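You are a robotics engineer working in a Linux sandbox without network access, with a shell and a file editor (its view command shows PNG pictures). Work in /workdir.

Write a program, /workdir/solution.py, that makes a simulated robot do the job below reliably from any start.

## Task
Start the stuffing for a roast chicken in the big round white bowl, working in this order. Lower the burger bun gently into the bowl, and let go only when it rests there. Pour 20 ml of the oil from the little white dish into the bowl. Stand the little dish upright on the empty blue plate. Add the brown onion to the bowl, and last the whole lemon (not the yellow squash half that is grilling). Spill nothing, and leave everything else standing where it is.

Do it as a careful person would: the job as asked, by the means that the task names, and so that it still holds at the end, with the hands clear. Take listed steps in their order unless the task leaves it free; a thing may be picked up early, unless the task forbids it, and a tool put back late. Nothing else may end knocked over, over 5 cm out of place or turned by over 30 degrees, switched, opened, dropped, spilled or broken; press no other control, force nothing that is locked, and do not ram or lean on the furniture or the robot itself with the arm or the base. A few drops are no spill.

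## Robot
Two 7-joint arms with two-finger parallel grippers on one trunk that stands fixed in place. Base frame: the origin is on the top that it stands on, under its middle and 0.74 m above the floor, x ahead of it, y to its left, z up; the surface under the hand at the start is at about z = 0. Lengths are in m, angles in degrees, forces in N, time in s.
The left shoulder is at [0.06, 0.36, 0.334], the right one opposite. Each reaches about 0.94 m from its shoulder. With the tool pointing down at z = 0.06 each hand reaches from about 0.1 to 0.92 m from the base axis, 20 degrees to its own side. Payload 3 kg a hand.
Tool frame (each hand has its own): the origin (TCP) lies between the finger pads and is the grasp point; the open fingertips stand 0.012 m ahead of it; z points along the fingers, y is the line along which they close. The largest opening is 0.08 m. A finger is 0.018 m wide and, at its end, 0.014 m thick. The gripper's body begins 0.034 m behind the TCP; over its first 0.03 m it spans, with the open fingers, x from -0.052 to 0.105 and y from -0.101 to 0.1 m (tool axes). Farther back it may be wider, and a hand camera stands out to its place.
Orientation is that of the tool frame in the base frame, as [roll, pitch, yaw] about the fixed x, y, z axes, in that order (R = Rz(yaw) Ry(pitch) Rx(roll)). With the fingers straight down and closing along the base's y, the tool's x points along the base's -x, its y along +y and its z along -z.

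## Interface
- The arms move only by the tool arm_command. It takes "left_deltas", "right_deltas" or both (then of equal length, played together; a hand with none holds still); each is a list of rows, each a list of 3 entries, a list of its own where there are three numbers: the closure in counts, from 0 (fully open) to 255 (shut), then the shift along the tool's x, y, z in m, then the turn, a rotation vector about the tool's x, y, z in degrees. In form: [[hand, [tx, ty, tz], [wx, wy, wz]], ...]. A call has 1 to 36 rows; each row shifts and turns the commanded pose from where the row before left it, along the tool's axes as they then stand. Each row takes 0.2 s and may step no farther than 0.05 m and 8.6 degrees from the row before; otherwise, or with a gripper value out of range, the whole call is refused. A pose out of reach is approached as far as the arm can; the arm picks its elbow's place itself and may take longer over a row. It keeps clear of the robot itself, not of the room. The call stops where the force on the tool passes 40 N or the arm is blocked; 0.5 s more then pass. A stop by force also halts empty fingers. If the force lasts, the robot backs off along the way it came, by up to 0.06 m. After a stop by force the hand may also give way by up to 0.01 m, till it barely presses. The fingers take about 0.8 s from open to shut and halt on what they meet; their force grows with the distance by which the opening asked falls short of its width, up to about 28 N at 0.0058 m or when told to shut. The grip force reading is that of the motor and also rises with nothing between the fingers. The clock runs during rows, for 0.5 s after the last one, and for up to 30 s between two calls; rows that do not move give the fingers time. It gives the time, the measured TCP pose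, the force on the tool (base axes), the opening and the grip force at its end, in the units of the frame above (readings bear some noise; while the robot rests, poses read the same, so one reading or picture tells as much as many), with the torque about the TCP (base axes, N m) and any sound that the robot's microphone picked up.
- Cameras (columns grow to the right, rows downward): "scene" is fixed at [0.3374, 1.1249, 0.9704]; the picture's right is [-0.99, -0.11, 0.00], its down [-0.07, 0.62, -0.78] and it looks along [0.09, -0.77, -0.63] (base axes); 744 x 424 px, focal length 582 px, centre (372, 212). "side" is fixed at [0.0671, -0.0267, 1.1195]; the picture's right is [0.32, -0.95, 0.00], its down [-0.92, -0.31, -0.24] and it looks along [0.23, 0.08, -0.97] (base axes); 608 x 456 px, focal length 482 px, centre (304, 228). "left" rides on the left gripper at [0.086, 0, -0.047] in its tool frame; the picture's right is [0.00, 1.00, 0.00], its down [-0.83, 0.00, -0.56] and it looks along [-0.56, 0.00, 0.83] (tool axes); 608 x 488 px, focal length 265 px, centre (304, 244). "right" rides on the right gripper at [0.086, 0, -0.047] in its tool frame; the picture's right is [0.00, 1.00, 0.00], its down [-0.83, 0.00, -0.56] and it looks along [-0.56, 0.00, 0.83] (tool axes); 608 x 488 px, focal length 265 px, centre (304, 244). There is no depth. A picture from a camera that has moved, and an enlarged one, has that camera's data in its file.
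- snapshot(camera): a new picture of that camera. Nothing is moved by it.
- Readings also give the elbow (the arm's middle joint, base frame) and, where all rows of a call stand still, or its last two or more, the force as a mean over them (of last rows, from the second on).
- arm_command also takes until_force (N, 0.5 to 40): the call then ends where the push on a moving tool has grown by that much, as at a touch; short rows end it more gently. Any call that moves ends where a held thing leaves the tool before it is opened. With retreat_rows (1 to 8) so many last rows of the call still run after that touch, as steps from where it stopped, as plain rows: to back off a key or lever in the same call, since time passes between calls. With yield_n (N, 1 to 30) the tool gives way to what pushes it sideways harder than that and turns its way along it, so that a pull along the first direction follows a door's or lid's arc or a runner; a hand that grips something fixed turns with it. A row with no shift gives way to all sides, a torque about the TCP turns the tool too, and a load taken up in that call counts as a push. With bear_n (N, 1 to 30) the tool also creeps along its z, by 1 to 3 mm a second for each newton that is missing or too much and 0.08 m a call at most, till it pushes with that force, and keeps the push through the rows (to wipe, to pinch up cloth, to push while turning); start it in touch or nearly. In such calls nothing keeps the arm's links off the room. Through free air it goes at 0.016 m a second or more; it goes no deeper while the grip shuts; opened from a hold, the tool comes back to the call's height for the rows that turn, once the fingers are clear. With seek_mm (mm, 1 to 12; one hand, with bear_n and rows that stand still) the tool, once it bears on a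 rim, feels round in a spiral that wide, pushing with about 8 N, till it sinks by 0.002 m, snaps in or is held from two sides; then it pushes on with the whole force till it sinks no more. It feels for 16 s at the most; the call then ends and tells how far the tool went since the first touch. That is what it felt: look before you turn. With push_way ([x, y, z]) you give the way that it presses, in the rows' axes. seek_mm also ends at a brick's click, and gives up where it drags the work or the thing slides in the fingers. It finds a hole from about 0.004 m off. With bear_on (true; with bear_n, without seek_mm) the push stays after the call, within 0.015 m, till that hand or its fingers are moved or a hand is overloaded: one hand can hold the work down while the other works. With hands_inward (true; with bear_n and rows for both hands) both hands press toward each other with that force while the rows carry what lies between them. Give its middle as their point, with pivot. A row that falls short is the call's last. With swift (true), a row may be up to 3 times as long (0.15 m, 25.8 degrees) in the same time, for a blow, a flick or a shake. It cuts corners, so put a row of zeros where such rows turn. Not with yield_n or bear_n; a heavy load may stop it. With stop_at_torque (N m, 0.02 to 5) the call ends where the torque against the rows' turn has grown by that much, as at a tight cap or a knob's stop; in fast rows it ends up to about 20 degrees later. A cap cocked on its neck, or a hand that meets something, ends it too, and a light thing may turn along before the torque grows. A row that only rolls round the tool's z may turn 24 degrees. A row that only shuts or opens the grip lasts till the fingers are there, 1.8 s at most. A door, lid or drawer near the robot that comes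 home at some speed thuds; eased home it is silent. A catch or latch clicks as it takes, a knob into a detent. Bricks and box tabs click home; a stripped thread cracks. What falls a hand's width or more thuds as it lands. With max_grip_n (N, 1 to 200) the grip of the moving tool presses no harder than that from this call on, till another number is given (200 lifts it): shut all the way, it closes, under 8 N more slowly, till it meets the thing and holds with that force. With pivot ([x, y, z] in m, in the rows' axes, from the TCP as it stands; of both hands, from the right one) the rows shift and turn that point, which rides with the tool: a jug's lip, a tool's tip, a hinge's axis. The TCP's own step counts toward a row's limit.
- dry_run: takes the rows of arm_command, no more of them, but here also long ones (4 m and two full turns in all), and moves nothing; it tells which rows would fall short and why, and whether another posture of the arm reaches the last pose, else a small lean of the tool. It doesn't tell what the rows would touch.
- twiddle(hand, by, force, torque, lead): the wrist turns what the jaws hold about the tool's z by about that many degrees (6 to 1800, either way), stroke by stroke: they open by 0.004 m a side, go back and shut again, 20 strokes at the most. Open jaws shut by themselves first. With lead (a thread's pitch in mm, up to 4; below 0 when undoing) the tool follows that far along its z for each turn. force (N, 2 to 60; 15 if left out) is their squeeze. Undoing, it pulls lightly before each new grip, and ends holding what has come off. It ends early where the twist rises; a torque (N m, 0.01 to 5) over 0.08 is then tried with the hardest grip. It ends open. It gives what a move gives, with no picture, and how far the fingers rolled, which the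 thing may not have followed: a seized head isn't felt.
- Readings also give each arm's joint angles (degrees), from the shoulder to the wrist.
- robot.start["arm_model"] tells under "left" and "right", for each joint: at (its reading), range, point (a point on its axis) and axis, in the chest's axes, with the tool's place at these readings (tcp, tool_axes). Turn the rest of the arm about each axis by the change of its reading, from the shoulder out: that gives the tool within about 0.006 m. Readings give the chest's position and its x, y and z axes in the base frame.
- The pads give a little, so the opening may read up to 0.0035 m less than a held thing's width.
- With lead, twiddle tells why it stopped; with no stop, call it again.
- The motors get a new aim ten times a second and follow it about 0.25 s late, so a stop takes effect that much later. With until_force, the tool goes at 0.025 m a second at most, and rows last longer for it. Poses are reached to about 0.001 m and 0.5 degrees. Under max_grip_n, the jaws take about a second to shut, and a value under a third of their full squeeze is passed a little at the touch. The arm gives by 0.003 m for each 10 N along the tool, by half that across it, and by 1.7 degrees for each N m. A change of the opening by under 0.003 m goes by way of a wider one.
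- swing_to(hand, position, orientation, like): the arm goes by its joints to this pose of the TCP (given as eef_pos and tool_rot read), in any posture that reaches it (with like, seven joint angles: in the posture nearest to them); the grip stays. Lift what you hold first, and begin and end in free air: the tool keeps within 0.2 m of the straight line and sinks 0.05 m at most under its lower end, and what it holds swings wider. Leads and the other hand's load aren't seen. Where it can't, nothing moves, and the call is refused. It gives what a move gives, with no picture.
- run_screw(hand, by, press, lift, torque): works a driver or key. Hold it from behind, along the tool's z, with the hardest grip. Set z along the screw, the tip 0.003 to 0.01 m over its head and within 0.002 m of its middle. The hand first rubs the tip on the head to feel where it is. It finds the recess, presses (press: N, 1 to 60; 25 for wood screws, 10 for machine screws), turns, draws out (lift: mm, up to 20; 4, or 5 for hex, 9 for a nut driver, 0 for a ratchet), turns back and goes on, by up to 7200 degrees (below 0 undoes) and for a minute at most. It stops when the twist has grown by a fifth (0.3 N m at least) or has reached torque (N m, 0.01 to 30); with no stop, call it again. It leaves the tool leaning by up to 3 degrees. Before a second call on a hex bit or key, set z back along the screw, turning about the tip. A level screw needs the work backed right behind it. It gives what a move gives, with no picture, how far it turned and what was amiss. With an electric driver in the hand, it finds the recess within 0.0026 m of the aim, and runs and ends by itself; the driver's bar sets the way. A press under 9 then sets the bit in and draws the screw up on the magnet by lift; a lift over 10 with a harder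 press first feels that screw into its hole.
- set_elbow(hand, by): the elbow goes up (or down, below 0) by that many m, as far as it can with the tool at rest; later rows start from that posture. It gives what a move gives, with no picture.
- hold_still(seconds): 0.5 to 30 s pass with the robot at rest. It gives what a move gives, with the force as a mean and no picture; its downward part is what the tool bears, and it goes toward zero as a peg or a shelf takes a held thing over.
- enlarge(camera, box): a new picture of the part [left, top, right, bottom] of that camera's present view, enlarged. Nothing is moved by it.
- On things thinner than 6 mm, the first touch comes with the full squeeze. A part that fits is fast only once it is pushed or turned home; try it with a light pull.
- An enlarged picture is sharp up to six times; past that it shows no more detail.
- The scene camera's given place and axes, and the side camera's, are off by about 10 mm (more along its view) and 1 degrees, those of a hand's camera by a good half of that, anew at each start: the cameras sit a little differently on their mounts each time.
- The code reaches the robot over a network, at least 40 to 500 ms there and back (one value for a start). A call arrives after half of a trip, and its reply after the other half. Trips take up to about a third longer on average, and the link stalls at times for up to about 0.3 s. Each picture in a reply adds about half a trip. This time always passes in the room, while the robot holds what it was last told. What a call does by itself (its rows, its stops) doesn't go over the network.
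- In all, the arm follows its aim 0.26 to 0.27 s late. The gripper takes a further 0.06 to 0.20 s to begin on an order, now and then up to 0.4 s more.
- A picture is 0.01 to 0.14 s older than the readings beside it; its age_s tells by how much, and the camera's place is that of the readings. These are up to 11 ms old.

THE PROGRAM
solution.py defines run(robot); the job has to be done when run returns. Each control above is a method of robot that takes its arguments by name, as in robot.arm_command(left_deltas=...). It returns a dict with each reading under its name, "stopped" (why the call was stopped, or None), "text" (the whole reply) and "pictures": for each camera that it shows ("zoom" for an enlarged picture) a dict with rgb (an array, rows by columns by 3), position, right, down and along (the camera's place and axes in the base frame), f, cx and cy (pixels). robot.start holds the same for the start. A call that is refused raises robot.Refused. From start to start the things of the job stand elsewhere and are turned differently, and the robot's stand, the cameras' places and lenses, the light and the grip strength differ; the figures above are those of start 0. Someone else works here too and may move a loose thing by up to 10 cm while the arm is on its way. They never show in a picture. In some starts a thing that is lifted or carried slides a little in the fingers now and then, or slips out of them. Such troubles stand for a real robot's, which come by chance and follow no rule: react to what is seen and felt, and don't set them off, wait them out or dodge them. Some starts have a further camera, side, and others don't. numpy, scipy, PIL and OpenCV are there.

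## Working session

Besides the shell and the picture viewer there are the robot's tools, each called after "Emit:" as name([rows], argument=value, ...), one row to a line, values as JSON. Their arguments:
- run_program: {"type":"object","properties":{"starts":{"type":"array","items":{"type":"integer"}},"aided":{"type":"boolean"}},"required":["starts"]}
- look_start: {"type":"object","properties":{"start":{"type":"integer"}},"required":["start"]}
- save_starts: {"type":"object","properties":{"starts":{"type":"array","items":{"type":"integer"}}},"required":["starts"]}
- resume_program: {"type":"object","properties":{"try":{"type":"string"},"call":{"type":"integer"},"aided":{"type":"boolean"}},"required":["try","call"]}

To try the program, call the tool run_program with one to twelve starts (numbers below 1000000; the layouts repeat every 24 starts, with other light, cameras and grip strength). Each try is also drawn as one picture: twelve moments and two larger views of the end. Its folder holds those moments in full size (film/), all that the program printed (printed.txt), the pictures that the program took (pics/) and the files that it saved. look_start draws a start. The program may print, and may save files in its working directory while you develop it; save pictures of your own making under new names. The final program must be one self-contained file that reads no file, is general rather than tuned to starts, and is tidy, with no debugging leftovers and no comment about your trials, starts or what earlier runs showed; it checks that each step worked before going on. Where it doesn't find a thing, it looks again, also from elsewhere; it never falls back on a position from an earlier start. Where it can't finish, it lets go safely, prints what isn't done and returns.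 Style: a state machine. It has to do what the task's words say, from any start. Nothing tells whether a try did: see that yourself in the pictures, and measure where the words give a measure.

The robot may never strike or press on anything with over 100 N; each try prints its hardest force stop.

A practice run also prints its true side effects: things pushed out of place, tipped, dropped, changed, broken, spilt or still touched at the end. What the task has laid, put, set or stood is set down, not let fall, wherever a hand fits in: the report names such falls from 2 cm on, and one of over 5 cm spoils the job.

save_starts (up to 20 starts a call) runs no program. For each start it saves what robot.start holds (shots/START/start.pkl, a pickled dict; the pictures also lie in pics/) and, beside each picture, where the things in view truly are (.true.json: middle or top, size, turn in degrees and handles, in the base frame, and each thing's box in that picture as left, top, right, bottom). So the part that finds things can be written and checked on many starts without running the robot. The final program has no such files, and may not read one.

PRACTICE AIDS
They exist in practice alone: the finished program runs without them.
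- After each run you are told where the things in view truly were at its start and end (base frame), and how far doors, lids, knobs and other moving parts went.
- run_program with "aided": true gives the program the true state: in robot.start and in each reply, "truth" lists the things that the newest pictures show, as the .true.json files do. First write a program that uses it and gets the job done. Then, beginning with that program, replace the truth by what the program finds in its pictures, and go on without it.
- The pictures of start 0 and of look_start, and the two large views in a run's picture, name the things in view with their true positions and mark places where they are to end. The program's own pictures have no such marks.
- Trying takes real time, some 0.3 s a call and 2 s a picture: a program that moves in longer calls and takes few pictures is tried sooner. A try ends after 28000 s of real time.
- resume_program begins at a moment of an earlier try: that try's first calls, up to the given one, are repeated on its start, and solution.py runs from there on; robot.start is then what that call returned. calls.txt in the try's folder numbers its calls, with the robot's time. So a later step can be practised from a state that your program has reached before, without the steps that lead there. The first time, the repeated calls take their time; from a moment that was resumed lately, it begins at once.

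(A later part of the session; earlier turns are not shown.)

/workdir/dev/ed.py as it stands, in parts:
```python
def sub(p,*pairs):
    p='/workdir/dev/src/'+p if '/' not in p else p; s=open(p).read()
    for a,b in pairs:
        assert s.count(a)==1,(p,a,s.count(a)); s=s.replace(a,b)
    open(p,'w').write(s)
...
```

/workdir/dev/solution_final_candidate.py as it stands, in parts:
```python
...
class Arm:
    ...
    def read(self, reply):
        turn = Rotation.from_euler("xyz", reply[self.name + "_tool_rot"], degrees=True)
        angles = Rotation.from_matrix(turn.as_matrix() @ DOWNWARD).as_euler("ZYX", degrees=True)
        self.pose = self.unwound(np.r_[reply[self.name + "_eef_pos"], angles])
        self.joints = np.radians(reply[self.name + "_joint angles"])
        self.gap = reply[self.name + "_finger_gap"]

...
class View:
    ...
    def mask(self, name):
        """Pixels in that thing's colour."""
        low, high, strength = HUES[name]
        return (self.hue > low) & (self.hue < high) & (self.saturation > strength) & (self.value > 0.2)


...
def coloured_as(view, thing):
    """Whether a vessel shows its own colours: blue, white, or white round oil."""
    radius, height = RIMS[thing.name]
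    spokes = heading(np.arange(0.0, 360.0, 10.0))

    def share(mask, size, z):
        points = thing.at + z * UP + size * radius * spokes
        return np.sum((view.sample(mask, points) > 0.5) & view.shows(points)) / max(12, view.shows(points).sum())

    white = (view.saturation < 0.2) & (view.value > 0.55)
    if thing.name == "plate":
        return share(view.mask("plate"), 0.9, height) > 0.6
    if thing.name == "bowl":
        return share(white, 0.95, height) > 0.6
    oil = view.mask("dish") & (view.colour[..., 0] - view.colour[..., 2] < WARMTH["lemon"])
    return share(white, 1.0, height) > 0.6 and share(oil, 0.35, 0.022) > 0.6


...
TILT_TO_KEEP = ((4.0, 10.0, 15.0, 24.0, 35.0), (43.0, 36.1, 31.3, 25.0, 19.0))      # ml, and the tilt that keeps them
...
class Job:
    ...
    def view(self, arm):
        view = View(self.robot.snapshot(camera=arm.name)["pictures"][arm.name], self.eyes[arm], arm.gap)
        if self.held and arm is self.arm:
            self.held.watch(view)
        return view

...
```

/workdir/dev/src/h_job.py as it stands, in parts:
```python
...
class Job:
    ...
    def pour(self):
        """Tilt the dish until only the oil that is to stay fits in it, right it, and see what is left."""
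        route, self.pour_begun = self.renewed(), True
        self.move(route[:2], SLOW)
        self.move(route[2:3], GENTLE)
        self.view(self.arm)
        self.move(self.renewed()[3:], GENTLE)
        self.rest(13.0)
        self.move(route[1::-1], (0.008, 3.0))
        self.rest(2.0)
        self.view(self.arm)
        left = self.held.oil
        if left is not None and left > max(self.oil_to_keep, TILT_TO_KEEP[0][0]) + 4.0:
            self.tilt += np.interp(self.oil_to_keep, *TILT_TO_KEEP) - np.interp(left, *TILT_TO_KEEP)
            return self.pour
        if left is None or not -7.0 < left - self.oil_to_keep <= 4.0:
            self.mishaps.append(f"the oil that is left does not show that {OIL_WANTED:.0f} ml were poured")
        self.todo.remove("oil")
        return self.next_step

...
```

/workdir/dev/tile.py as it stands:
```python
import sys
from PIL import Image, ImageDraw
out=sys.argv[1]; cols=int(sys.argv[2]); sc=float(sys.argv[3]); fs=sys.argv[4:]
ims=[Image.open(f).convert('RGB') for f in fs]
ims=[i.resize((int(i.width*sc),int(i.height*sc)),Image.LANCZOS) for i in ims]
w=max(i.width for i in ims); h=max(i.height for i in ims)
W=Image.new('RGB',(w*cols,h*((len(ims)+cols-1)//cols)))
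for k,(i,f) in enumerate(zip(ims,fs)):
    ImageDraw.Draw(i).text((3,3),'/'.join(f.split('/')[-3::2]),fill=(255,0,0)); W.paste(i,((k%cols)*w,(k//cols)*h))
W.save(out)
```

```bash
cd /workdir; ls runs/050_start6311/pics/*.png | xargs -n1 basename | tr '\n' ' '; echo; ls runs/050_start4790/pics/*.png | xargs -n1 basename | tr '\n' ' '; echo; sed -n 60,90p runs/050_start6311/calls.txt; ls runs | sed 's/_start.*//' | uniq -c | tr '\n' ' '
```

```text
000_left.png 000_right.png 000_scene.png 000_side.png 003_left.png 004_right.png 007_left.png 008_right.png 010_left.png 011_right.png 013_left.png 014_right.png 017_left.png 018_right.png 020_left.png 021_right.png 027_left.png 032_left.png 035_left.png 049_left.png 052_left.png 067_left.png 074_right.png 079_right.png 082_right.png 090_right.png 104_left.png 105_right.png 108_left.png 109_right.png 111_left.png 112_right.png 114_left.png 115_right.png 118_left.png 119_right.png 121_left.png 122_right.png 127_right.png 132_right.png 135_right.png 136_left.png 139_right.png 148_right.png 154_right.png 157_right.png 160_right.png 167_right.png 171_right.png 177_right.png 181_right.png 187_right.png 221_right.png 225_right.png 229_right.png 235_right.png 239_right.png 242_right.png 250_right.png 251_left.png 254_right.png 255_left.png 258_right.png 259_left.png 262_right.png 263_left.png 272_left.png 273_right.png 275_left.png 276_right.png 278_left.png 279_right.png 282_left.png 283_right.png 285_left.png 286_right.png 288_left.png 289_right.png 298_left.png 299_right.png 301_left.png 302_right.png 304_left.png 305_right.png 307_left.png 308_right.png 310_left.png 311_right.png 313_left.png 314_right.png 
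000_left.png 000_right.png 000_scene.png 000_side.png 003_left.png 004_right.png 007_left.png 008_right.png 010_left.png 011_right.png 014_left.png 015_right.png 018_left.png 019_right.png 021_left.png 022_right.png 028_right.png 033_right.png 037_right.png 052_right.png 053_left.png 057_right.png 058_left.png 073_right.png 078_right.png 083_right.png 086_right.png 105_left.png 106_right.png 108_left.png 109_right.png 112_left.png 113_right.png 115_left.png 116_right.png 119_left.png 120_right.png 122_left.png 123_right.png 128_right.png 133_right.png 136_right.png 143_right.png 157_left.png 158_right.png 160_left.png 161_right.png 163_left.png 164_right.png 167_left.png 168_right.png 170_left.png 171_right.png 173_left.png 174_right.png 179_left.png 183_left.png 187_left.png 193_left.png 206_left.png 210_left.png 213_left.png 214_right.png 217_left.png 235_left.png 236_right.png 238_left.png 239_right.png 241_left.png 242_right.png 245_left.png 246_right.png 248_left.png 249_right.png 251_left.png 252_right.png 257_right.png 261_right.png 264_right.png 271_right.png 276_right.png 279_right.png 283_right.png 289_right.png 293_right.png 296_right.png 304_right.png 308_right.png 312_right.png 315_right.png 325_right.png 329_right.png 336_right.png 340_right.png 345_right.png 348_right.png 356_right.png 359_right.png 367_right.png 
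60 108.5 s dry_run
61 112.3 s arm_command
62 113.3 s hold_still
63 113.4 s snapshot
64 115.3 s arm_command
65 116.3 s hold_still
66 116.4 s snapshot
67 118.7 s arm_command
68 120.3 s arm_command
69 121.8 s arm_command
70 123.8 s hold_still
71 127.2 s arm_command
72 127.3 s snapshot
73 127.7 s dry_run
74 130.2 s arm_command
75 131.2 s hold_still
76 132.2 s arm_command
77 135.6 s arm_command
78 137.0 s arm_command
79 141.6 s swing_to
80 144.9 s swing_to
81 148.3 s swing_to
82 149.7 s arm_command
83 150.8 s arm_command
84 150.8 s snapshot
85 151.0 s snapshot
86 153.8 s arm_command
87 153.9 s snapshot
88 154.0 s snapshot
89 156.9 s arm_command
90 156.9 s snapshot
      1 003       1 004       1 005       1 006       1 007       1 008       1 009       1 010       4 011       2 012      10 013       5 014       1 015       3 016       6 017       4 018       8 019       3 020       3 021       2 022       2 023       2 024       3 025       6 026       3 027       3 028       4 029       1 030       3 031       7 032       8 033       6 034       8 035       3 036       1 037       6 038       6 039       4 040       8 041      12 042       1 044       1 045      12 046       2 048       5 049      12 050 
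```

```bash
cd /workdir; python3 dev/tile.py dev/v.png 3 0.7 runs/050_start6311/pics/082_right.png runs/050_start6311/pics/090_right.png runs/050_start6311/pics/148_right.png runs/050_start4790/pics/086_right.png runs/050_start4790/pics/143_right.png runs/050_start6311/pics/250_right.png
```

```text
(no output)
```

View /workdir/dev/v.png

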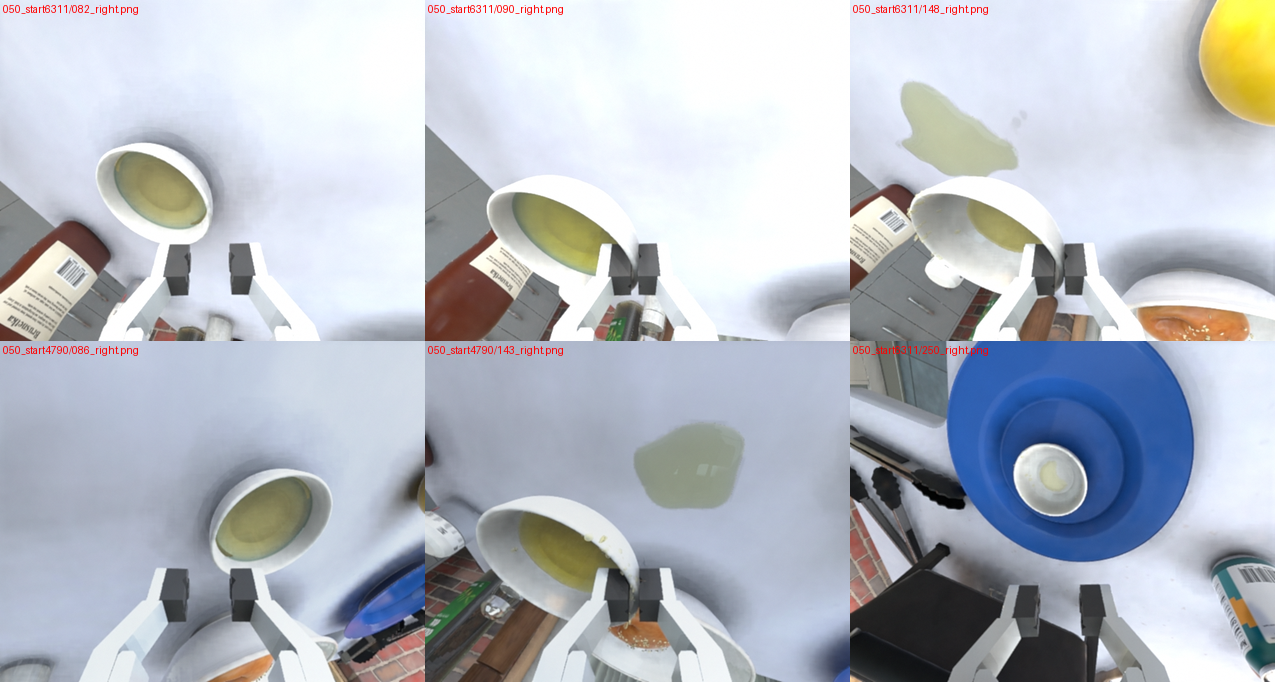

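```bash
cd /workdir
cat dev/ed.py; cat dev/build.sh
python3 - <<'E'
exec(open('/workdir/dev/ed.py').read())
sub('d_vision.py',
('''"""Whether a vessel shows its own colours: blue, white, or white round oil."""''',
 '''"""Whether a vessel shows its own colours: blue, white, or for the dish white round oil or on the blue plate."""'''),
('''    return share(white, 1.0, height) > 0.6 and share(oil, 0.35, 0.022) > 0.6
''','''    on_plate = share(view.mask("plate"), 1.5, height) > 0.8
    return share(white, 1.0, height) > 0.6 and (share(oil, 0.35, 0.022) > 0.6 or on_plate)
'''))
E
dev/build.sh; diff solution.py dev/solution_final_candidate.py; grep -n "" runs/050_start6311/calls.txt | sed -n 110,215p | cut -d: -f2 | tr '\n' ';'
```

```text
def sub(p,*pairs):
    p='/workdir/dev/src/'+p if '/' not in p else p; s=open(p).read()
    for a,b in pairs:
        assert s.count(a)==1,(p,a,s.count(a)); s=s.replace(a,b)
    open(p,'w').write(s)
def between(p,a,b,new):
    p='/workdir/dev/src/'+p if '/' not in p else p; s=open(p).read()
    i=s.index(a); j=s.index(b,i+1) if b else len(s)
    open(p,'w').write(s[:i]+new+s[j:])
#!/bin/bash
# build.sh [extra files...]
cd /workdir; cat dev/src/*.py "$@" > solution.py; python3 -m py_compile solution.py && wc -l solution.py; rm -rf __pycache__
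1431 solution.py
441c441
<     """Whether a vessel shows its own colours: blue, white, or for the dish white round oil or on the blue plate."""
---
>     """Whether a vessel shows its own colours: blue, white, or white round oil."""
455,456c455
<     on_plate = share(view.mask("plate"), 1.5, height) > 0.8
<     return share(white, 1.0, height) > 0.6 and (share(oil, 0.35, 0.022) > 0.6 or on_plate)
---
>     return share(white, 1.0, height) > 0.6 and share(oil, 0.35, 0.022) > 0.6
110 193.7 s hold_still;111 193.8 s snapshot;112 194.1 s snapshot;113 196.2 s arm_command;114 197.3 s hold_still;115 197.3 s snapshot;116 199.4 s arm_command;117 201.6 s arm_command;118 203.9 s arm_command;119 205.4 s arm_command;120 207.5 s hold_still;121 210.9 s arm_command;122 210.9 s snapshot;123 211.3 s dry_run;124 219.2 s arm_command;125 221.1 s arm_command;126 222.2 s hold_still;127 222.2 s snapshot;128 224.6 s arm_command;129 225.6 s hold_still;130 225.7 s snapshot;131 228.6 s arm_command;132 233.6 s arm_command;133 233.7 s snapshot;134 235.7 s arm_command;135 249.3 s hold_still;136 252.9 s arm_command;137 255.4 s hold_still;138 255.5 s snapshot;139 258.4 s arm_command;140 264.6 s arm_command;141 264.7 s snapshot;142 266.9 s arm_command;143 280.4 s hold_still;144 284.4 s arm_command;145 287.1 s hold_still;146 287.1 s snapshot;147 290.0 s arm_command;148 297.4 s arm_command;149 297.4 s snapshot;150 299.4 s arm_command;151 312.9 s hold_still;152 317.1 s arm_command;153 319.7 s hold_still;154 319.7 s snapshot;155 322.6 s arm_command;156 331.1 s arm_command;157 331.9 s arm_command;158 332.9 s hold_still;159 333.7 s arm_command;160 333.9 s dry_run;161 333.9 s dry_run;162 334.0 s dry_run;163 334.1 s dry_run;164 334.1 s dry_run;165 334.2 s dry_run;166 334.3 s dry_run;167 334.3 s dry_run;168 334.4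 s dry_run;169 334.5 s dry_run;170 335.0 s dry_run;171 335.1 s dry_run;172 335.1 s dry_run;173 335.2 s dry_run;174 335.3 s dry_run;175 335.3 s dry_run;176 335.4 s dry_run;177 335.5 s dry_run;178 335.6 s dry_run;179 335.6 s dry_run;180 337.0 s arm_command;181 339.4 s arm_command;182 340.4 s hold_still;183 343.8 s arm_command;184 344.0 s dry_run;185 349.8 s arm_command;186 350.8 s hold_still;187 350.9 s snapshot;188 353.2 s arm_command;189 354.3 s hold_still;190 354.4 s snapshot;191 357.2 s arm_command;192 365.0 s arm_command;193 366.6 s arm_command;194 366.7 s snapshot;195 368.7 s arm_command;196 382.3 s hold_still;197 387.3 s arm_command;198 389.9 s hold_still;199 390.0 s snapshot;200 390.5 s dry_run;201 397.4 s arm_command;202 398.5 s hold_still;203 398.6 s snapshot;204 400.9 s arm_command;205 401.9 s hold_still;206 402.0 s snapshot;207 404.6 s arm_command;208 407.3 s arm_command;209 408.2 s arm_command;210 410.0 s arm_command;211 411.5 s arm_command;212 412.6 s hold_still;213 412.7 s snapshot;214 412.9 s snapshot;215 416.4 s arm_command;
```

```bash
cd /workdir; cat dev/src/b_geom.py dev/src/c_shapes.py
```

```text
# ---------------------------------------------------------------- geometry

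def heading(degrees):
    """Level unit vector(s) at these angles from the base's x."""
    angle = np.radians(degrees)
    return np.stack([np.cos(angle), np.sin(angle), np.zeros_like(angle)], -1)


def bearing(vector):
    return np.degrees(np.arctan2(vector[..., 1], vector[..., 0]))


def wrap(degrees):
    return (degrees + 180.0) % 360.0 - 180.0


def length(vector):
    return np.linalg.norm(vector, axis=-1)


def apart(a, b):
    """Distance seen from above."""
    return length(np.asarray(a)[..., :2] - np.asarray(b)[..., :2])


def axes(pose):
    """The tool's axes, as the columns of a matrix, for one pose or many."""
    angles = np.reshape(pose[..., 3:], (-1, 3))
    turn = Rotation.from_euler("ZYX", angles, degrees=True).as_matrix()
    return (turn @ DOWNWARD).reshape(pose.shape[:-1] + (3, 3))


def leaning(point, toward, lean, side):
    """Pose that leans from straight down toward a bearing, one finger above the other."""
    return np.r_[point, toward - 90.0 * side, 0.0, lean * side]


def shifted(pose, by):
    return np.r_[pose[:3] + by, pose[3:]]


def at_height(pose, z):
    return np.r_[pose[:2], z, pose[3:]]


def backed(pose, by):
    return shifted(pose, -by * axes(pose)[:, 2])


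class Arm:
    """One arm: its kinematics, its latest readings and what it was last told."""

    def __init__(self, start, name):
        model, chest = start["arm_model"][name], np.array(start["chest position"])
        self.name = name
        self.rest = np.radians(model["at"])
        self.low, self.high = np.radians(model["range"]).T
        self.pivots = np.array(model["point"]) + chest
        self.hinges = np.array(model["axis"]) / length(np.array(model["axis"]))[:, None]
        self.rest_tcp = np.array(model["tcp"]) + chest
        self.rest_axes = np.array(model["tool_axes"]).T
        self.shoulder = self.pivots[0]
        self.inward = -np.sign(self.shoulder[1])
        self.opening = WIDEST
        self.read(start)
        self.aim = self.pose

    def read(self, reply):
        turn = Rotation.from_euler("xyz", reply[self.name + "_tool_rot"], degrees=True)
        angles = Rotation.from_matrix(turn.as_matrix() @ DOWNWARD).as_euler("ZYX", degrees=True)
        self.pose = self.unwound(np.r_[reply[self.name + "_eef_pos"], angles])
        self.joints = np.radians(reply[self.name + "_joint angles"])
        self.gap = reply[self.name + "_finger_gap"]

    def unwound(self, pose):
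        """The same pose(s), with the yaw counted within the turn that the wrist can make."""
        pose = np.array(pose, float)
        middle = bearing(pose[..., :3] - self.shoulder) + 45.0 * self.inward
        pose[..., 3] = middle + wrap(pose[..., 3] - middle)
        return pose

    def unwound_routes(self, routes):
        """The same routes, each with all its yaws moved by the whole turns that unwind its last pose."""
        routes = np.array(routes, float)
        routes[..., 3] += (self.unwound(routes) - routes)[..., -1:, 3]
        return routes

    def around(self, swing, radius, z, twist=0.0, pitch=0.0):
        """Pose given about the shoulder; swing and twist count toward the other arm."""
        point = self.shoulder + radius * heading(swing * self.inward)
        return np.r_[point[:2], z, (swing + twist) * self.inward, pitch, 0.0]

    def over(self, point, pitch=20.0):
        """A high pose, well within reach, whose camera looks down on a point."""
        swing = np.clip(bearing(point - self.shoulder) * self.inward, -45.0, 62.0)
        return self.around(swing, np.clip(apart(point, self.shoulder), 0.4, 0.62), HIGH, pitch=pitch)

    def imagined(self, pose):
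        """This arm as it would stand at a pose, with its elbow up."""
        arm, swing = copy.copy(self), bearing(pose[:3] - self.shoulder) * self.inward
        plain = np.radians([[swing, 0.0, 0.0, 105.0, 0.0, 70.0, swing - pose[3] * self.inward]])
        arm.aim, arm.joints = pose, self.follow(plain, pose[None], 10)[0][0]
        return arm

    def between(self, a, b, shares):
        """Poses on the way from a to b, which curves round the shoulder as the arm does."""
        a, b, shares = a[..., None, :], b[..., None, :], np.asarray(shares)[:, None]
        way = a + shares * (b - a)
        from_a, from_b = a[..., :3] - self.shoulder, b[..., :3] - self.shoulder
        swing = bearing(from_a) + shares[:, 0] * (bearing(from_b) - bearing(from_a))
        radius = length(from_a[..., :2]) + shares[:, 0] * (length(from_b[..., :2]) - length(from_a[..., :2]))
        way[..., :2] = (self.shoulder + radius[..., None] * heading(swing))[..., :2]
        return way

    def forward(self, joints):
        """TCP, tool axes, joint points and joint axes for each row of joint angles."""
        turn, shift = np.tile(np.eye(3), (len(joints), 1, 1)), np.zeros((len(joints), 3))
        points, hinges = [], []
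        for k, (pivot, hinge) in enumerate(zip(self.pivots, self.hinges)):
            points.append(turn @ pivot + shift)
            hinges.append(turn @ hinge)
            turn = turn @ Rotation.from_rotvec(np.outer(joints[:, k] - self.rest[k], hinge)).as_matrix()
            shift = points[-1] - turn @ pivot
        return turn @ self.rest_tcp + shift, turn @ self.rest_axes, np.stack(points, 1), np.stack(hinges, 1)

    def follow(self, joints, poses, rounds=4):
        """Joint angles that reach the poses from the given ones, and by how much they miss."""
        wanted = axes(poses)
        middle, half = (self.low + self.high) / 2, (self.high - self.low) / 2
        for k in range(rounds + 1):
            tcp, tool, points, hinges = self.forward(joints)
            twist = Rotation.from_matrix(wanted @ tool.transpose(0, 2, 1)).as_rotvec()
            error = np.concatenate([poses[:, :3] - tcp, 0.3 * twist], 1)
            if k == rounds:
                return joints, length(error), points
            effect = np.concatenate([np.cross(hinges, tcp[:, None] - points), 0.3 * hinges], 2)
            ease = -0.1 * ((joints - middle) / half) ** 5 * (k < rounds - 2)
            left = error - np.einsum("nji,nj->ni", effect, ease)
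            gain = np.linalg.solve(effect.transpose(0, 2, 1) @ effect + 2e-4 * np.eye(6), left[..., None])
            step = ease + (effect @ gain)[..., 0]
            step *= np.minimum(1.0, 0.35 / (np.abs(step).max(1, keepdims=True) + 1e-9))
            joints = np.clip(joints + step, self.low, self.high)

    def rows(self, start, poses, opening, stride, twist, eased=False):
        """Rows for arm_command that lead from start through the poses."""
        closure = int(round(255 * (1 - np.clip(opening / WIDEST, 0, 1))))
        way = start[None]
        for pose in poses:
            fine = self.between(way[-1], pose, np.linspace(0, 1, 21))
            turns = Rotation.from_matrix(axes(fine))
            need = 20 * max(length(np.diff(fine[:, :3], axis=0)).max() / stride,
                            np.degrees((turns[:-1].inv() * turns[1:]).magnitude()).max() / twist)
            speeds = np.ones(int(need) + 1)
            if eased:
                speeds = np.r_[0.2, 0.5, 0.8, speeds[3:], 0.8, 0.5, 0.2]
            way = np.r_[way, self.between(way[-1], pose, np.cumsum(speeds) / speeds.sum())]
        turns = Rotation.from_matrix(axes(way))
        shifts = turns[:-1].inv().apply(np.diff(way[:, :3], axis=0))
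        twists = (turns[:-1].inv() * turns[1:]).as_rotvec(degrees=True)
        return [[closure, s.tolist(), t.tolist()] for s, t in zip(shifts, twists)]


# ---------------------------------------------------------------- the things

class Shape:
    """A solid of revolution, from its outline as (radius, height) in mm."""

    SPAN, GRAIN = 0.2, 0.001

    def __init__(self, outline, lying=False):
        self.outline = np.array(outline) / 1000.0
        self.lying = lying
        self.radius = self.outline[:, 0].max()
        self.seat = self.radius if lying else -self.outline[:, 1].min()
        grid = np.stack(np.meshgrid(np.arange(0, self.SPAN, self.GRAIN),
                                    np.arange(-self.SPAN, self.SPAN, self.GRAIN), indexing="ij"), -1)
        self.table, inside = np.full(grid.shape[:2], np.inf), np.zeros(grid.shape[:2], bool)
        for a, b in zip(self.outline[:-1], self.outline[1:]):
            share = np.clip((grid - a) @ (b - a) / ((b - a) @ (b - a)), 0, 1)
            self.table = np.minimum(self.table, length(grid - a - share[..., None] * (b - a)))
            if a[1] != b[1]:
                crossing = a[0] + (grid[..., 1] - a[1]) * (b[0] - a[0]) / (b[1] - a[1])
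                inside ^= ((a[1] > grid[..., 1]) != (b[1] > grid[..., 1])) & (grid[..., 0] < crossing)
        self.table[inside] *= -1

    def distance(self, offsets, axis):
        """Signed distance from the surface, for points given from the shape's origin."""
        height = (offsets * axis).sum(-1)
        radius = np.sqrt(np.maximum((offsets * offsets).sum(-1) - height ** 2, 0))
        cells = np.stack([radius, height + self.SPAN]) / self.GRAIN
        return ndimage.map_coordinates(self.table, cells, order=1, mode="nearest")


SHAPES = {
    "bun": Shape([(0, -27), (38, -27), (47, -21), (50, -10), (52, 1), (49, 11), (39, 21), (22, 28), (0, 30)]),
    "onion": Shape([(0, -26), (19, -24), (29, -18), (35, -9), (36.5, 0), (35, 11), (29, 23), (17, 33), (7, 40),
                    (0, 51)]),
    "lemon": Shape([(0, -42), (11, -36), (20, -27), (26, -15), (29, 0), (26, 15), (20, 27), (11, 36), (0, 42)], True),
    "bowl": Shape([(0, 0), (55, 0), (76, 15), (86, 26), (93, 38), (109, 66), (104, 66), (88, 40), (81, 29),
                   (72, 19), (58, 11), (45, 7), (0, 7)]),
    "dish": Shape([(0, 0), (24, 0), (32, 7), (37, 12), (41, 22), (42, 30), (0, 30)]),
    "plate": Shape([(0, 0), (75, 0), (134, 20), (134, 25), (95, 20), (70, 9), (0, 9)]),
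}
HUES = {"bun": (14, 42, 0.36), "onion": (14, 38, 0.42), "lemon": (39, 64, 0.5),
        "plate": (200, 235, 0.38), "dish": (40, 75, 0.19)}       # lowest and highest hue, least saturation
WARMTH = {"bun": 0.35, "onion": 0.25, "lemon": 0.55}              # least red over blue, as a share of white
RIMS = {"bowl": (0.1065, 0.065), "dish": (0.0405, 0.030), "plate": (0.134, 0.024)}     # radius, height
FOODS = ("bun", "onion", "lemon")
GOALS = {"bun": "bowl", "dish": "plate", "onion": "bowl", "lemon": "bowl"}


class Thing:
    """One of the job's things at a place: the middle of a food, the foot of a vessel."""

    def __init__(self, name, at, axis=UP, quality=1.0, doubt=0.002):
        self.name, self.shape = name, SHAPES[name]
        self.at, self.axis, self.quality = np.array(at, float), np.array(axis, float), quality
        self.spread = doubt ** 2 * np.eye(3)

    def distance(self, points):
        return self.shape.distance(points - self.at, self.axis)

    def take_in(self, seen, camera):
        """Bring the place up to date with a sighting, which is unsure of a food's distance; tells the change."""
        sight, change = seen.at - camera, seen.at - self.at
        noise = (0.0005 + 0.005 * length(sight)) ** 2 * np.eye(3)
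        if self.name in FOODS:
            noise += np.outer(sight, sight) / 30 ** 2
        spread = self.spread + 0.0015 ** 2 * np.eye(3)
        if change @ np.linalg.solve(spread + noise, change) > 12:
            spread = np.diag([0.05, 0.05, 0.015]) ** 2
        gain = spread @ np.linalg.inv(spread + noise)
        self.at, self.spread = self.at + gain @ change, spread - gain @ spread
        self.axis, self.quality = seen.axis, seen.quality
        return gain @ change
```

```bash
cd /workdir; python3 - <<'E'
exec(open('/workdir/dev/ed.py').read())
sub('h_job.py',
('''        if left is not None and left > max(self.oil_to_keep, TILT_TO_KEEP[0][0]) + 4.0:
''','''        if left is not None and left > self.oil_to_keep + 4.0 and self.tilt < max(TILT_TO_KEEP[1]):
'''))
E
dev/build.sh dev/dbg.py
```

```text
1519 solution.py
```

Emit:
run_program(starts=[6311,4790], aided=true)

```text
start 6311: the program ran to its end; ended at 299 s after 162 calls; force stops 0; side effects: none; picture: runs/051_start6311/film.png
truly, at the start (base frame, m): burger bun middle [0.37, 0.228, 0.138]; white vegetable bowl middle [0.694, -0.092, 0.033], turned -179.0 degrees; white oil dish middle [0.387, -0.255, 0.015], turned -159.0 degrees; blue meat plate middle [0.63, 0.21, 0.013], turned -90.0 degrees; onion middle [0.23, 0.323, 0.039], turned -106.0 degrees; lemon middle [0.433, -0.011, 0.029]; yellow squash half middle [0.537, 0.48, 0.209], turned -90.0 degrees; lid middle [0.7, -0.43, 0.282], turned -70.0 degrees; pepper mill middle [0.72, -0.35, 0.09], turned -90.0 degrees; salt shaker middle [0.63, -0.34, 0.044], turned -90.0 degrees; thick chicken breast middle [0.608, 0.585, 0.216]; olive oil bottle middle [0.7, -0.43, 0.144], turned -70.0 degrees; drink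 can middle [0.37, 0.23, 0.058], turned -90.0 degrees; barbecue sauce bottle flip lid middle [0.43, -0.44, 0.2], turned to -0.0 degrees (shut 0.0, open 150.0); dial middle [0.55, -0.43, 0.048], turned to 0.0 degrees (shut 0.0, open 355.0); kitchen timer middle [0.55, -0.43, 0.017], turned -90.0 degrees
truly, at the end (base frame, m): burger bun middle [0.669, -0.103, 0.034]; white vegetable bowl middle [0.697, -0.093, 0.033], turned -180.0 degrees; white oil dish middle [0.63, 0.212, 0.021], turned -17.0 degrees; blue meat plate middle [0.63, 0.21, 0.013], turned -90.0 degrees; onion middle [0.741, -0.086, 0.051], turned -58.0 degrees; lemon middle [0.692, -0.033, 0.059]; yellow squash half middle [0.537, 0.48, 0.209], turned -90.0 degrees; thick chicken breast middle [0.608, 0.585, 0.216]; barbecue sauce bottle flip lid middle [0.43, -0.44, 0.2], turned to -0.0 degrees (shut 0.0, open 150.0); chicken strip middle [0.598, 0.708, 0.206]; cast iron grate middle [0.615, 0.682, 0.193], turned -85.0 degrees; lid middle [0.7, -0.43, 0.282], turned -70.0 degrees; flat chicken breast middle [0.616, 0.791, 0.21]; gas grill middle [0.615, 0.682, 0.103], turned -85.0 degrees; courgette piece middle [0.533, 0.861, 0.21], turned -96.0 degrees
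truly, parts that move: barbecue sauce bottle flip lid turns from 0 (shut) to 150 (open) degrees: -0 at the start, -0 to -0 on the way, -0 at the end; dial turns from 0 (shut) to 355 (open) degrees: 0 at the start, 0 to 0 on the way, 0 at the end
All steps are done. setbacks 0

start 4790: the program ran to its end; ended at 336 s after 161 calls; force stops 0; side effects: none; picture: runs/051_start4790/film.png
truly, at the start (base frame, m): burger bun middle [0.37, 0.128, 0.138]; white vegetable bowl middle [0.654, -0.231, 0.033], turned -106.0 degrees; white oil dish middle [0.456, -0.256, 0.015], turned 168.0 degrees; blue meat plate middle [0.63, 0.11, 0.013], turned -90.0 degrees; onion middle [0.277, 0.339, 0.039], turned -60.0 degrees; lemon middle [0.419, -0.068, 0.029]; yellow squash half middle [0.537, 0.38, 0.209], turned -90.0 degrees; drink can middle [0.37, 0.13, 0.058], turned -90.0 degrees; lid middle [0.7, -0.53, 0.282], turned -70.0 degrees; barbecue sauce bottle flip lid middle [0.43, -0.54, 0.2], turned to -0.0 degrees (shut 0.0, open 150.0); thick chicken breast middle [0.608, 0.485, 0.216]; salt shaker middle [0.63, -0.44, 0.044], turned -90.0 degrees; pepper mill middle [0.72, -0.45, 0.09], turned -90.0 degrees; olive oil bottle middle [0.7, -0.53, 0.144], turned -70.0 degrees; dial middle [0.55, -0.53, 0.048], turned to 0.0 degrees (shut 0.0, open 355.0); barbecue sauce bottle middle [0.43, -0.54, 0.098], turned -10.0 degrees
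truly, at the end (base frame, m): burger bun middle [0.631, -0.25, 0.034]; white vegetable bowl middle [0.654, -0.231, 0.033], turned -106.0 degrees; white oil dish middle [0.632, 0.11, 0.021], turned 165.0 degrees; blue meat plate middle [0.63, 0.11, 0.013], turned -90.0 degrees; onion middle [0.711, -0.231, 0.056], turned 166.0 degrees; lemon middle [0.672, -0.177, 0.045]; thick chicken breast middle [0.608, 0.485, 0.216]; barbecue sauce bottle flip lid middle [0.43, -0.54, 0.2], turned to -0.0 degrees (shut 0.0, open 150.0); chicken strip middle [0.598, 0.608, 0.206]; yellow squash half middle [0.537, 0.38, 0.209], turned -90.0 degrees; cast iron grate middle [0.615, 0.582, 0.193], turned -85.0 degrees; lid middle [0.7, -0.53, 0.282], turned -70.0 degrees; flat chicken breast middle [0.616, 0.691, 0.21]; courgette piece middle [0.533, 0.761, 0.21], turned -96.0 degrees; courgette piece middle [0.589, 0.769, 0.212], turned -82.0 degrees; gas grill middle [0.615, 0.582, 0.103], turned -85.0 degrees
truly, parts that move: barbecue sauce bottle flip lid turns from 0 (shut) to 150 (open) degrees: -0 at the start, -0 to -0 on the way, -0 at the end; dial turns from 0 (shut) to 355 (open) degrees: 0 at the start, 0 to 0 on the way, 0 at the end
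All steps are done. setbacks 0
```

```bash
cd /workdir; dev/build.sh; for s in 4790 6311; do echo "#### $s"; awk '/== pick.*oil/,/== inspect.*dish/' runs/051_start$s/log.txt | cut -c1-150 | sed 's/ J(.*)//' ; done; cat dev/slides.py
```

```text
1431 solution.py
#### 4790
== pick #54 t=108 todo=['oil']
    #55 111s arm_ r (552,-315,459) gap 47.5/0.0 F[0.1, -0.8, -0.4]  
    #56 114s swin r (455,-255,460) gap 47.5/0.0 F[-0.5, 0.0, -0.3]  
    #57 115s hold r (455,-255,460) gap 47.5/0.1 F[0.18, -0.08, 0.0]  
   oil None keep None
   oil None keep None
   look dish #58 at(455,-255,0) q1.00 err(-1,1,0) 
   plan right best 0.56 took 0.56 end (462,-295,29) (10,0,16)
    #60 120s arm_ r (467,-325,135) gap 19.4/0.1 F[-0.2, -0.3, 0.5]  
    #61 121s hold r (467,-325,135) gap 19.4/0.1 F[0.22, 0.14, 0.33]  
   oil 35.6 keep None
   oil 35.2 keep None
   look dish #62 at(455,-255,0) q0.97 err(-1,1,0) 
    #63 124s arm_ r (463,-305,63) gap 19.4/0.0 F[-0.2, 0.0, 0.4]  
    #64 125s hold r (463,-305,63) gap 19.4/0.0 F[-0.15, -0.19, 0.24]  
   oil 33.7 keep None
   oil 34.5 keep None
   look dish #65 at(455,-255,0) q0.94 err(-1,1,0) 
    #66 128s arm_ r (462,-296,28) gap 19.4/0.0 F[0.5, 0.3, 0.2]  
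    #67 130s arm_ r (463,-295,29) gap 4.9/0.0 F[0.07, -0.01, 1.06]: the held thing left t
    #68 131s arm_ r (463,-295,29) gap 3.6/7.9 F[-0.04, 0.15, 0.72]  
    #69 134s hold r (463,-295,29) gap 3.6/8.3 F[0.2, 0.25, 0.2]  
    #70 137s arm_ r (462,-296,110) gap 3.7/8.4 F[1.0, -0.7, 0.1]  
      truth dish (456,-256,15)->(455,-256,95)  inhand(0,35,25)
   oil 37.3 keep 14.8
   watch #71 true(0,35,25) tilt 0 held(0,35,24) tilt 0.1
== carry #71 t=137 todo=['oil']
   plan right best 0.14 took 0.14 end (627,-258,142) (-50,0,-16)
    #73 145s arm_ r (618,-266,189) gap 3.2/6.0 F[0.5, 0.2, -1.3]  
      truth dish (455,-256,95)->(649,-240,169) tilt 2 inhand(0,34,30)
    #74 146s hold r (618,-266,189) gap 3.2/5.9 F[0.17, -0.19, -1.03]  
   oil 33.4 keep 14.8
   watch #75 true(-1,34,30) tilt 2 held(1,34,29) tilt 1.6
   look bowl #75 at(652,-231,0) q0.74 err(-2,0,0) 
    #76 149s arm_ r (618,-264,108) gap 3.2/5.8 F[-0.1, -0.3, -1.3]  
      truth dish (649,-240,169)->(649,-238,88) tilt 2 inhand(0,34,30)
    #77 150s hold r (618,-265,108) gap 3.2/6.3 F[-0.1, 0.36, -1.0]  
   oil 33.4 keep 14.8
   watch #78 true(0,34,30) tilt 2 held(1,34,29) tilt 1.9
   look bowl #78 at(653,-230,0) q0.79 err(-1,1,0) 
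== pour #78 t=150 todo=['oil']
    #79 154s arm_ r (621,-263,131) gap 3.2/5.9 F[0.0, 0.7, -0.8]  
      truth dish (649,-238,88)->(647,-241,101) tilt 17 inhand(0,34,30)
    #80 156s arm_ r (625,-259,140) gap 3.2/6.2 F[0.4, -0.3, -1.4]  
      truth dish (647,-241,101)->(647,-241,105) tilt 27 inhand(0,34,31)
   oil 43.6 keep 14.8
   watch #81 true(0,34,30) tilt 27 held(1,34,29) tilt 26.2
    #82 159s arm_ r (628,-256,145) gap 3.2/5.7 F[-0.1, 0.1, -1.0]  
      truth dish (647,-241,105)->(648,-240,108) tilt 32 inhand(0,34,30)
    #83 173s hold r (628,-257,145) gap 2.9/6.9 F[-0.01, 0.01, -0.93]  
    #84 176s arm_ r (616,-264,111) gap 2.9/7.4 F[-0.1, 0.5, -0.8]  
      truth dish (648,-240,108)->(648,-238,93)  inhand(0,34,30)
    #85 179s hold r (617,-264,112) gap 2.9/7.3 F[0.06, -0.01, -1.11]  
   oil 10.7 keep 14.8
   watch #86 true(0,33,30) tilt 0 held(1,34,28) tilt 0.4
== carry #86 t=179 todo=['dish']
   plan right best 0.04 took 0.04 end (639,70,38) (10,0,17)
    #88 187s arm_ r (640,71,175) gap 2.9/7.3 F[0.0, -0.5, -1.3]  
      truth dish (648,-238,93)->(632,111,156)  inhand(1,33,30)
    #89 188s hold r (640,71,175) gap 2.9/7.4 F[0.13, 0.05, -1.08]  
   oil 11.2 keep 14.8
   watch #90 true(0,34,30) tilt 0 held(1,34,28) tilt 0.4
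   look plate #90 at(630,110,0) q0.88 err(0,0,0) 
    #91 191s arm_ r (637,70,93) gap 2.9/7.4 F[0.3, 0.3, -1.0]  
      truth dish (632,111,156)->(630,111,75)  inhand(0,34,29)
    #92 192s hold r (637,70,93) gap 2.9/7.3 F[0.14, -0.11, -0.79]  
   oil 11.2 keep 14.8
   watch #93 true(0,34,29) tilt 0 held(1,34,28) tilt 0.2
   look plate #93 at(630,111,0) q0.73 err(0,1,0) 
== stand_dish #93 t=192 todo=['dish']
    #94 195s arm_ r (639,69,48) gap 2.9/7.5 F[-0.3, 0.0, -1.0]  
      truth dish (630,111,75)->(632,109,30)  inhand(0,34,29)
    #95 198s arm_ r (639,70,39) gap 2.9/7.1 F[0.1, -0.3, -0.5]: the force on the tool chan
      truth dish (632,109,30)->(632,110,22) tilt 1 inhand(0,34,29)
    #96 199s arm_ r (639,70,39) gap 18.7/0.1 F[0.19, 0.02, 0.01]  
    #97 201s arm_ r (640,58,78) gap 18.7/0.0 F[-0.3, -0.1, 0.0]  
    #98 203s arm_ r (640,58,171) gap 18.7/0.1 F[0.1, 0.0, 0.9]  
== inspect #98 t=203 todo=['dish']
#### 6311
== pick #52 t=95 todo=['oil']
    #53 97s arm_ l (505,-76,459) gap 45.5/0.0 F[-0.2, -0.1, -0.1]  
    #54 100s swin l (502,521,500) gap 45.5/0.0 F[-0.3, -0.1, -0.2]  
    #55 104s swin r (440,-236,460) gap 80.2/0.1 F[0.1, -0.5, 0.1]  
    #56 106s hold r (440,-236,460) gap 80.2/0.1 F[0.15, -0.04, 0.03]  
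   oil None keep None
   oil None keep None
   look dish #57 at(385,-254,0) q1.00 err(-2,1,0) 
   plan right best 0.53 took 0.53 end (405,-219,29) (-30,0,-16)
    #59 110s arm_ r (422,-193,135) gap 20.6/0.1 F[0.0, 0.1, 0.7]  
    #60 111s hold r (422,-193,135) gap 20.6/0.1 F[0.03, -0.15, 0.4]  
   oil 35.2 keep None
   oil 35.2 keep None
   look dish #61 at(386,-255,0) q0.96 err(-1,0,0) 
    #62 113s arm_ r (410,-210,62) gap 20.6/0.1 F[-0.9, 0.2, -0.2]  
    #63 114s hold r (410,-210,62) gap 20.6/0.0 F[-0.15, -0.22, -0.03]  
   oil 34.8 keep None
   oil 33.4 keep None
   look dish #64 at(386,-256,0) q0.94 err(-1,-1,0) 
    #65 117s arm_ r (408,-221,30) gap 20.6/0.0 F[-1.1, 0.4, 0.5]  
    #66 119s arm_ r (408,-221,30) gap 4.0/0.1 F[0.24, -0.01, 0.12]  
    #67 121s arm_ r (408,-221,30) gap 3.0/7.1 F[0.13, 0.02, 0.47]  
    #68 123s hold r (408,-221,30) gap 3.0/7.2 F[-0.06, 0.03, 0.11]  
    #69 126s arm_ r (407,-221,110) gap 3.1/7.4 F[0.7, 0.6, -1.5]  
      truth dish (387,-255,15)->(387,-255,95)  inhand(0,-34,25)
   oil 28.0 keep 15.0
   watch #70 true(0,-33,26) tilt 0 held(1,-34,23) tilt 0.6
== carry #70 t=126 todo=['oil']
   plan right best 0.12 took 0.12 end (651,-78,140) (90,0,14)
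    #72 134s arm_ r (641,-78,196) gap 3.1/7.5 F[0.5, -1.3, -1.0]  
      truth dish (387,-255,95)->(681,-78,182)  inhand(0,-34,25)
    #73 136s arm_ r (641,-78,187) gap 3.1/7.5 F[0.0, -0.2, -0.6]  
      truth dish (681,-78,182)->(681,-78,173)  inhand(0,-34,25)
    #74 137s hold r (642,-77,187) gap 3.1/7.3 F[0.14, 0.13, -1.11]  
   oil 31.9 keep 15.0
   watch #75 true(0,-34,25) tilt 0 held(1,-34,24) tilt 0.5
   look bowl #75 at(692,-93,0) q0.93 err(-2,-1,0) 
    #76 139s arm_ r (642,-77,107) gap 3.1/7.4 F[0.2, -0.7, -0.7]  
      truth dish (681,-78,173)->(682,-77,93) tilt 1 inhand(0,-35,25)
    #77 140s hold r (642,-77,107) gap 3.1/8.0 F[0.19, -0.02, -1.24]  
   oil 31.9 keep 15.0
   watch #78 true(0,-34,25) tilt 1 held(0,-34,24) tilt 0.3
   look bowl #78 at(692,-93,0) q0.78 err(-2,-1,0) 
== pour #78 t=140 todo=['oil']
    #79 143s arm_ r (646,-79,126) gap 3.0/7.5 F[-0.3, 0.6, -0.3]  
      truth dish (682,-77,93)->(680,-79,101) tilt 16 inhand(0,-34,25)
    #80 146s arm_ r (649,-79,135) gap 3.0/7.7 F[0.2, -0.2, -1.1]  
      truth dish (680,-79,101)->(679,-79,105) tilt 26 inhand(0,-34,25)
   oil 51.6 keep 15.0
   watch #81 true(1,-34,25) tilt 26 held(0,-34,24) tilt 25.4
    #82 148s arm_ r (653,-79,140) gap 3.0/7.3 F[-0.1, -0.2, -1.3]  
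    #83 162s hold r (653,-79,140) gap 3.0/7.4 F[-0.02, 0.02, -0.98]  
    #84 164s arm_ r (644,-77,109) gap 3.0/7.3 F[-0.2, -0.9, -0.5]  
      truth dish (679,-79,105)->(684,-77,94)  inhand(0,-34,26)
    #85 167s hold r (644,-77,108) gap 3.0/7.4 F[0.09, -0.09, -1.06]  
   oil 12.1 keep 15.0
   watch #86 true(0,-34,25) tilt 0 held(0,-34,24) tilt 0.2
== carry #86 t=167 todo=['dish']
   plan right best 0.04 took 0.04 end (592,197,34) (110,0,-17)
    #88 174s arm_ r (590,197,168) gap 3.0/7.2 F[-0.4, -0.4, -1.3]  
      truth dish (684,-77,94)->(628,211,154)  inhand(0,-34,25)
    #89 175s hold r (590,197,168) gap 3.0/7.3 F[0.14, -0.07, -0.83]  
   oil 11.8 keep 15.0
   watch #90 true(0,-34,25) tilt 0 held(1,-33,23) tilt 0.4
   look plate #90 at(630,210,0) q0.90 err(0,0,0) 
    #91 177s arm_ r (594,197,88) gap 3.0/7.2 F[0.6, 0.0, -0.7]  
      truth dish (628,211,154)->(632,211,73)  inhand(0,-34,25)
    #92 178s hold r (594,197,88) gap 3.0/7.2 F[-0.14, -0.06, -1.05]  
   oil 11.8 keep 15.0
   watch #93 true(0,-34,25) tilt 0 held(1,-33,23) tilt 0.7
   look plate #93 at(630,211,0) q0.80 err(0,1,0) 
== stand_dish #93 t=178 todo=['dish']
    #94 181s arm_ r (593,199,46) gap 3.0/7.7 F[-0.6, 1.1, 0.3]  
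      truth dish (632,211,73)->(630,212,31) tilt 1 inhand(0,-33,26)
    #95 183s arm_ r (592,198,36) gap 3.0/7.7 F[-0.1, -0.1, -0.8]: the force on the tool 
      truth dish (630,212,31)->(630,212,22) tilt 1 inhand(0,-34,25)
    #96 184s arm_ r (592,198,35) gap 19.2/0.0 F[0.05, -0.05, -0.06]  
    #97 186s arm_ r (582,195,76) gap 19.2/0.2 F[-0.4, 0.6, 0.5]  
    #98 187s arm_ r (582,196,166) gap 19.2/0.0 F[0.5, 0.1, -0.6]  
== inspect #98 t=187 todo=['dish']
import re,sys
for d in sys.argv[1:]:
    L=open(d+'/log.txt').read().split('\n'); i=[k for k,l in enumerate(L) if 'watch' in l]
    if not i: continue
    out=[]
    for l in L[i[0]-4:i[-1]+1]:
        m=re.search(r'gap ([\d.]+)/',l)
        if m and (not out or out[-1]!=m.group(1)): out.append(m.group(1))
        m=re.search(r'watch #\d+ true\(.*?,(\d+)\)',l)
        if m: out.append('[%s]'%m.group(1))
    print(d[5:],' '.join(out))
```

```bash
cd /workdir; for d in runs/0{26,27,28,29,30,31,32,33,34,36,37,38,39,40,41}_*; do if grep -q "^now\|^z178\|^grips\|^z200" $d/printed.txt 2>/dev/null; then echo "$d: $(cat $d/printed.txt | cut -c1-260 | head -5)"; fi; done
```

```text
runs/028_start14: #0 t42 az-211 F0.3 z [25. 25. 26. 25. 76.] gap [4.5 4.5 4.5 4.5 0. ] tilt 0
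#5 t134 az-226 F0.3 z [25. 24. 41.] gap [4.3 4.3 0.9] tilt 0
#6 t148 az-219 F0.2 z [25. 25. 25. 56.] gap [3.6 3.6 3.6 0. ] tilt 0
#13 t274 az-217 F0.0 z [25. 25. 25. 25. 74.] gap [3.7 3.7 3.7 3.7 0. ] tilt 0
#18 t363 az-214 F1.0 z [25.] gap [7.3] tilt 0
runs/028_start6: #6 t179 az-131 F0.2 z [25. 24. 25. 44.] gap [4.5 4.5 4.5 5.8] tilt 23
#8 t221 az-128 F0.0 z [25.] gap [7.8] tilt 1
#9 t235 az-141 F0.4 z [25. 25. 40.] gap [3.9 3.9 0. ] tilt 0
#12 t294 az-131 F1.0 z [24.] gap [7.9] tilt 1
#14 t328 az-136 F0.5 z [24.] gap [7.5] tilt 0
runs/028_start7: #0 t44 az-70 F0.1 z [25. 25. 25. 45.] gap [3.9 3.9 3.9 5.5] tilt 21
#2 t86 az-91 F3.5 z [25. 26. 25. 25. 79.] gap [2.9 2.9 2.9 2.9 0.1] tilt 0
grips 30
runs/029_start11: z178f16 14 ........[24 g4.9 26>76>76]..[33 g3.3 25>28>28]..
z178full 13 ......[19 g2.9 24>24>30]......
z200f10 13 ...[11 g4.4 26>69>69].........
runs/029_start14: z178f16 16 .....[15 g4.8 25>25>28].[21 g4.3 25>76>76]....[36 g3.8 25>79>79]...
z178full 16 [1 g4.2 25>72>72].............[43 g3.5 25>68>68].
z200f10 15 ...............
runs/029_start6: z178f16 14 .........[27 g4.1 25>84>84]....
z178full 13 [1 g4.4 25>71>71]...[13 g4.3 25>65>65]........
z200f10 13 ..[8 g4.2 27>72>72].[14 g4.4 26>73>73].[20 g3.0 26>72>72].[26 g3.8 26>83>83][29 g4.1 26>28>29]...
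runs/029_start7: z178f16 14 ..[6 g4.7 25>27>27]..[15 g2.9 25>49>45]..[24 g4.7 25>28>27]...[36 g3.6 25>79>79].
z178full 14 .............[40 g2.8 25>25>27]
z200f10 14 .............[41 g4.1 28>74>74]
runs/036_start100: now 16 ................
runs/036_start19: now 17 .................
runs/036_start22: now 19 ...W...............
```

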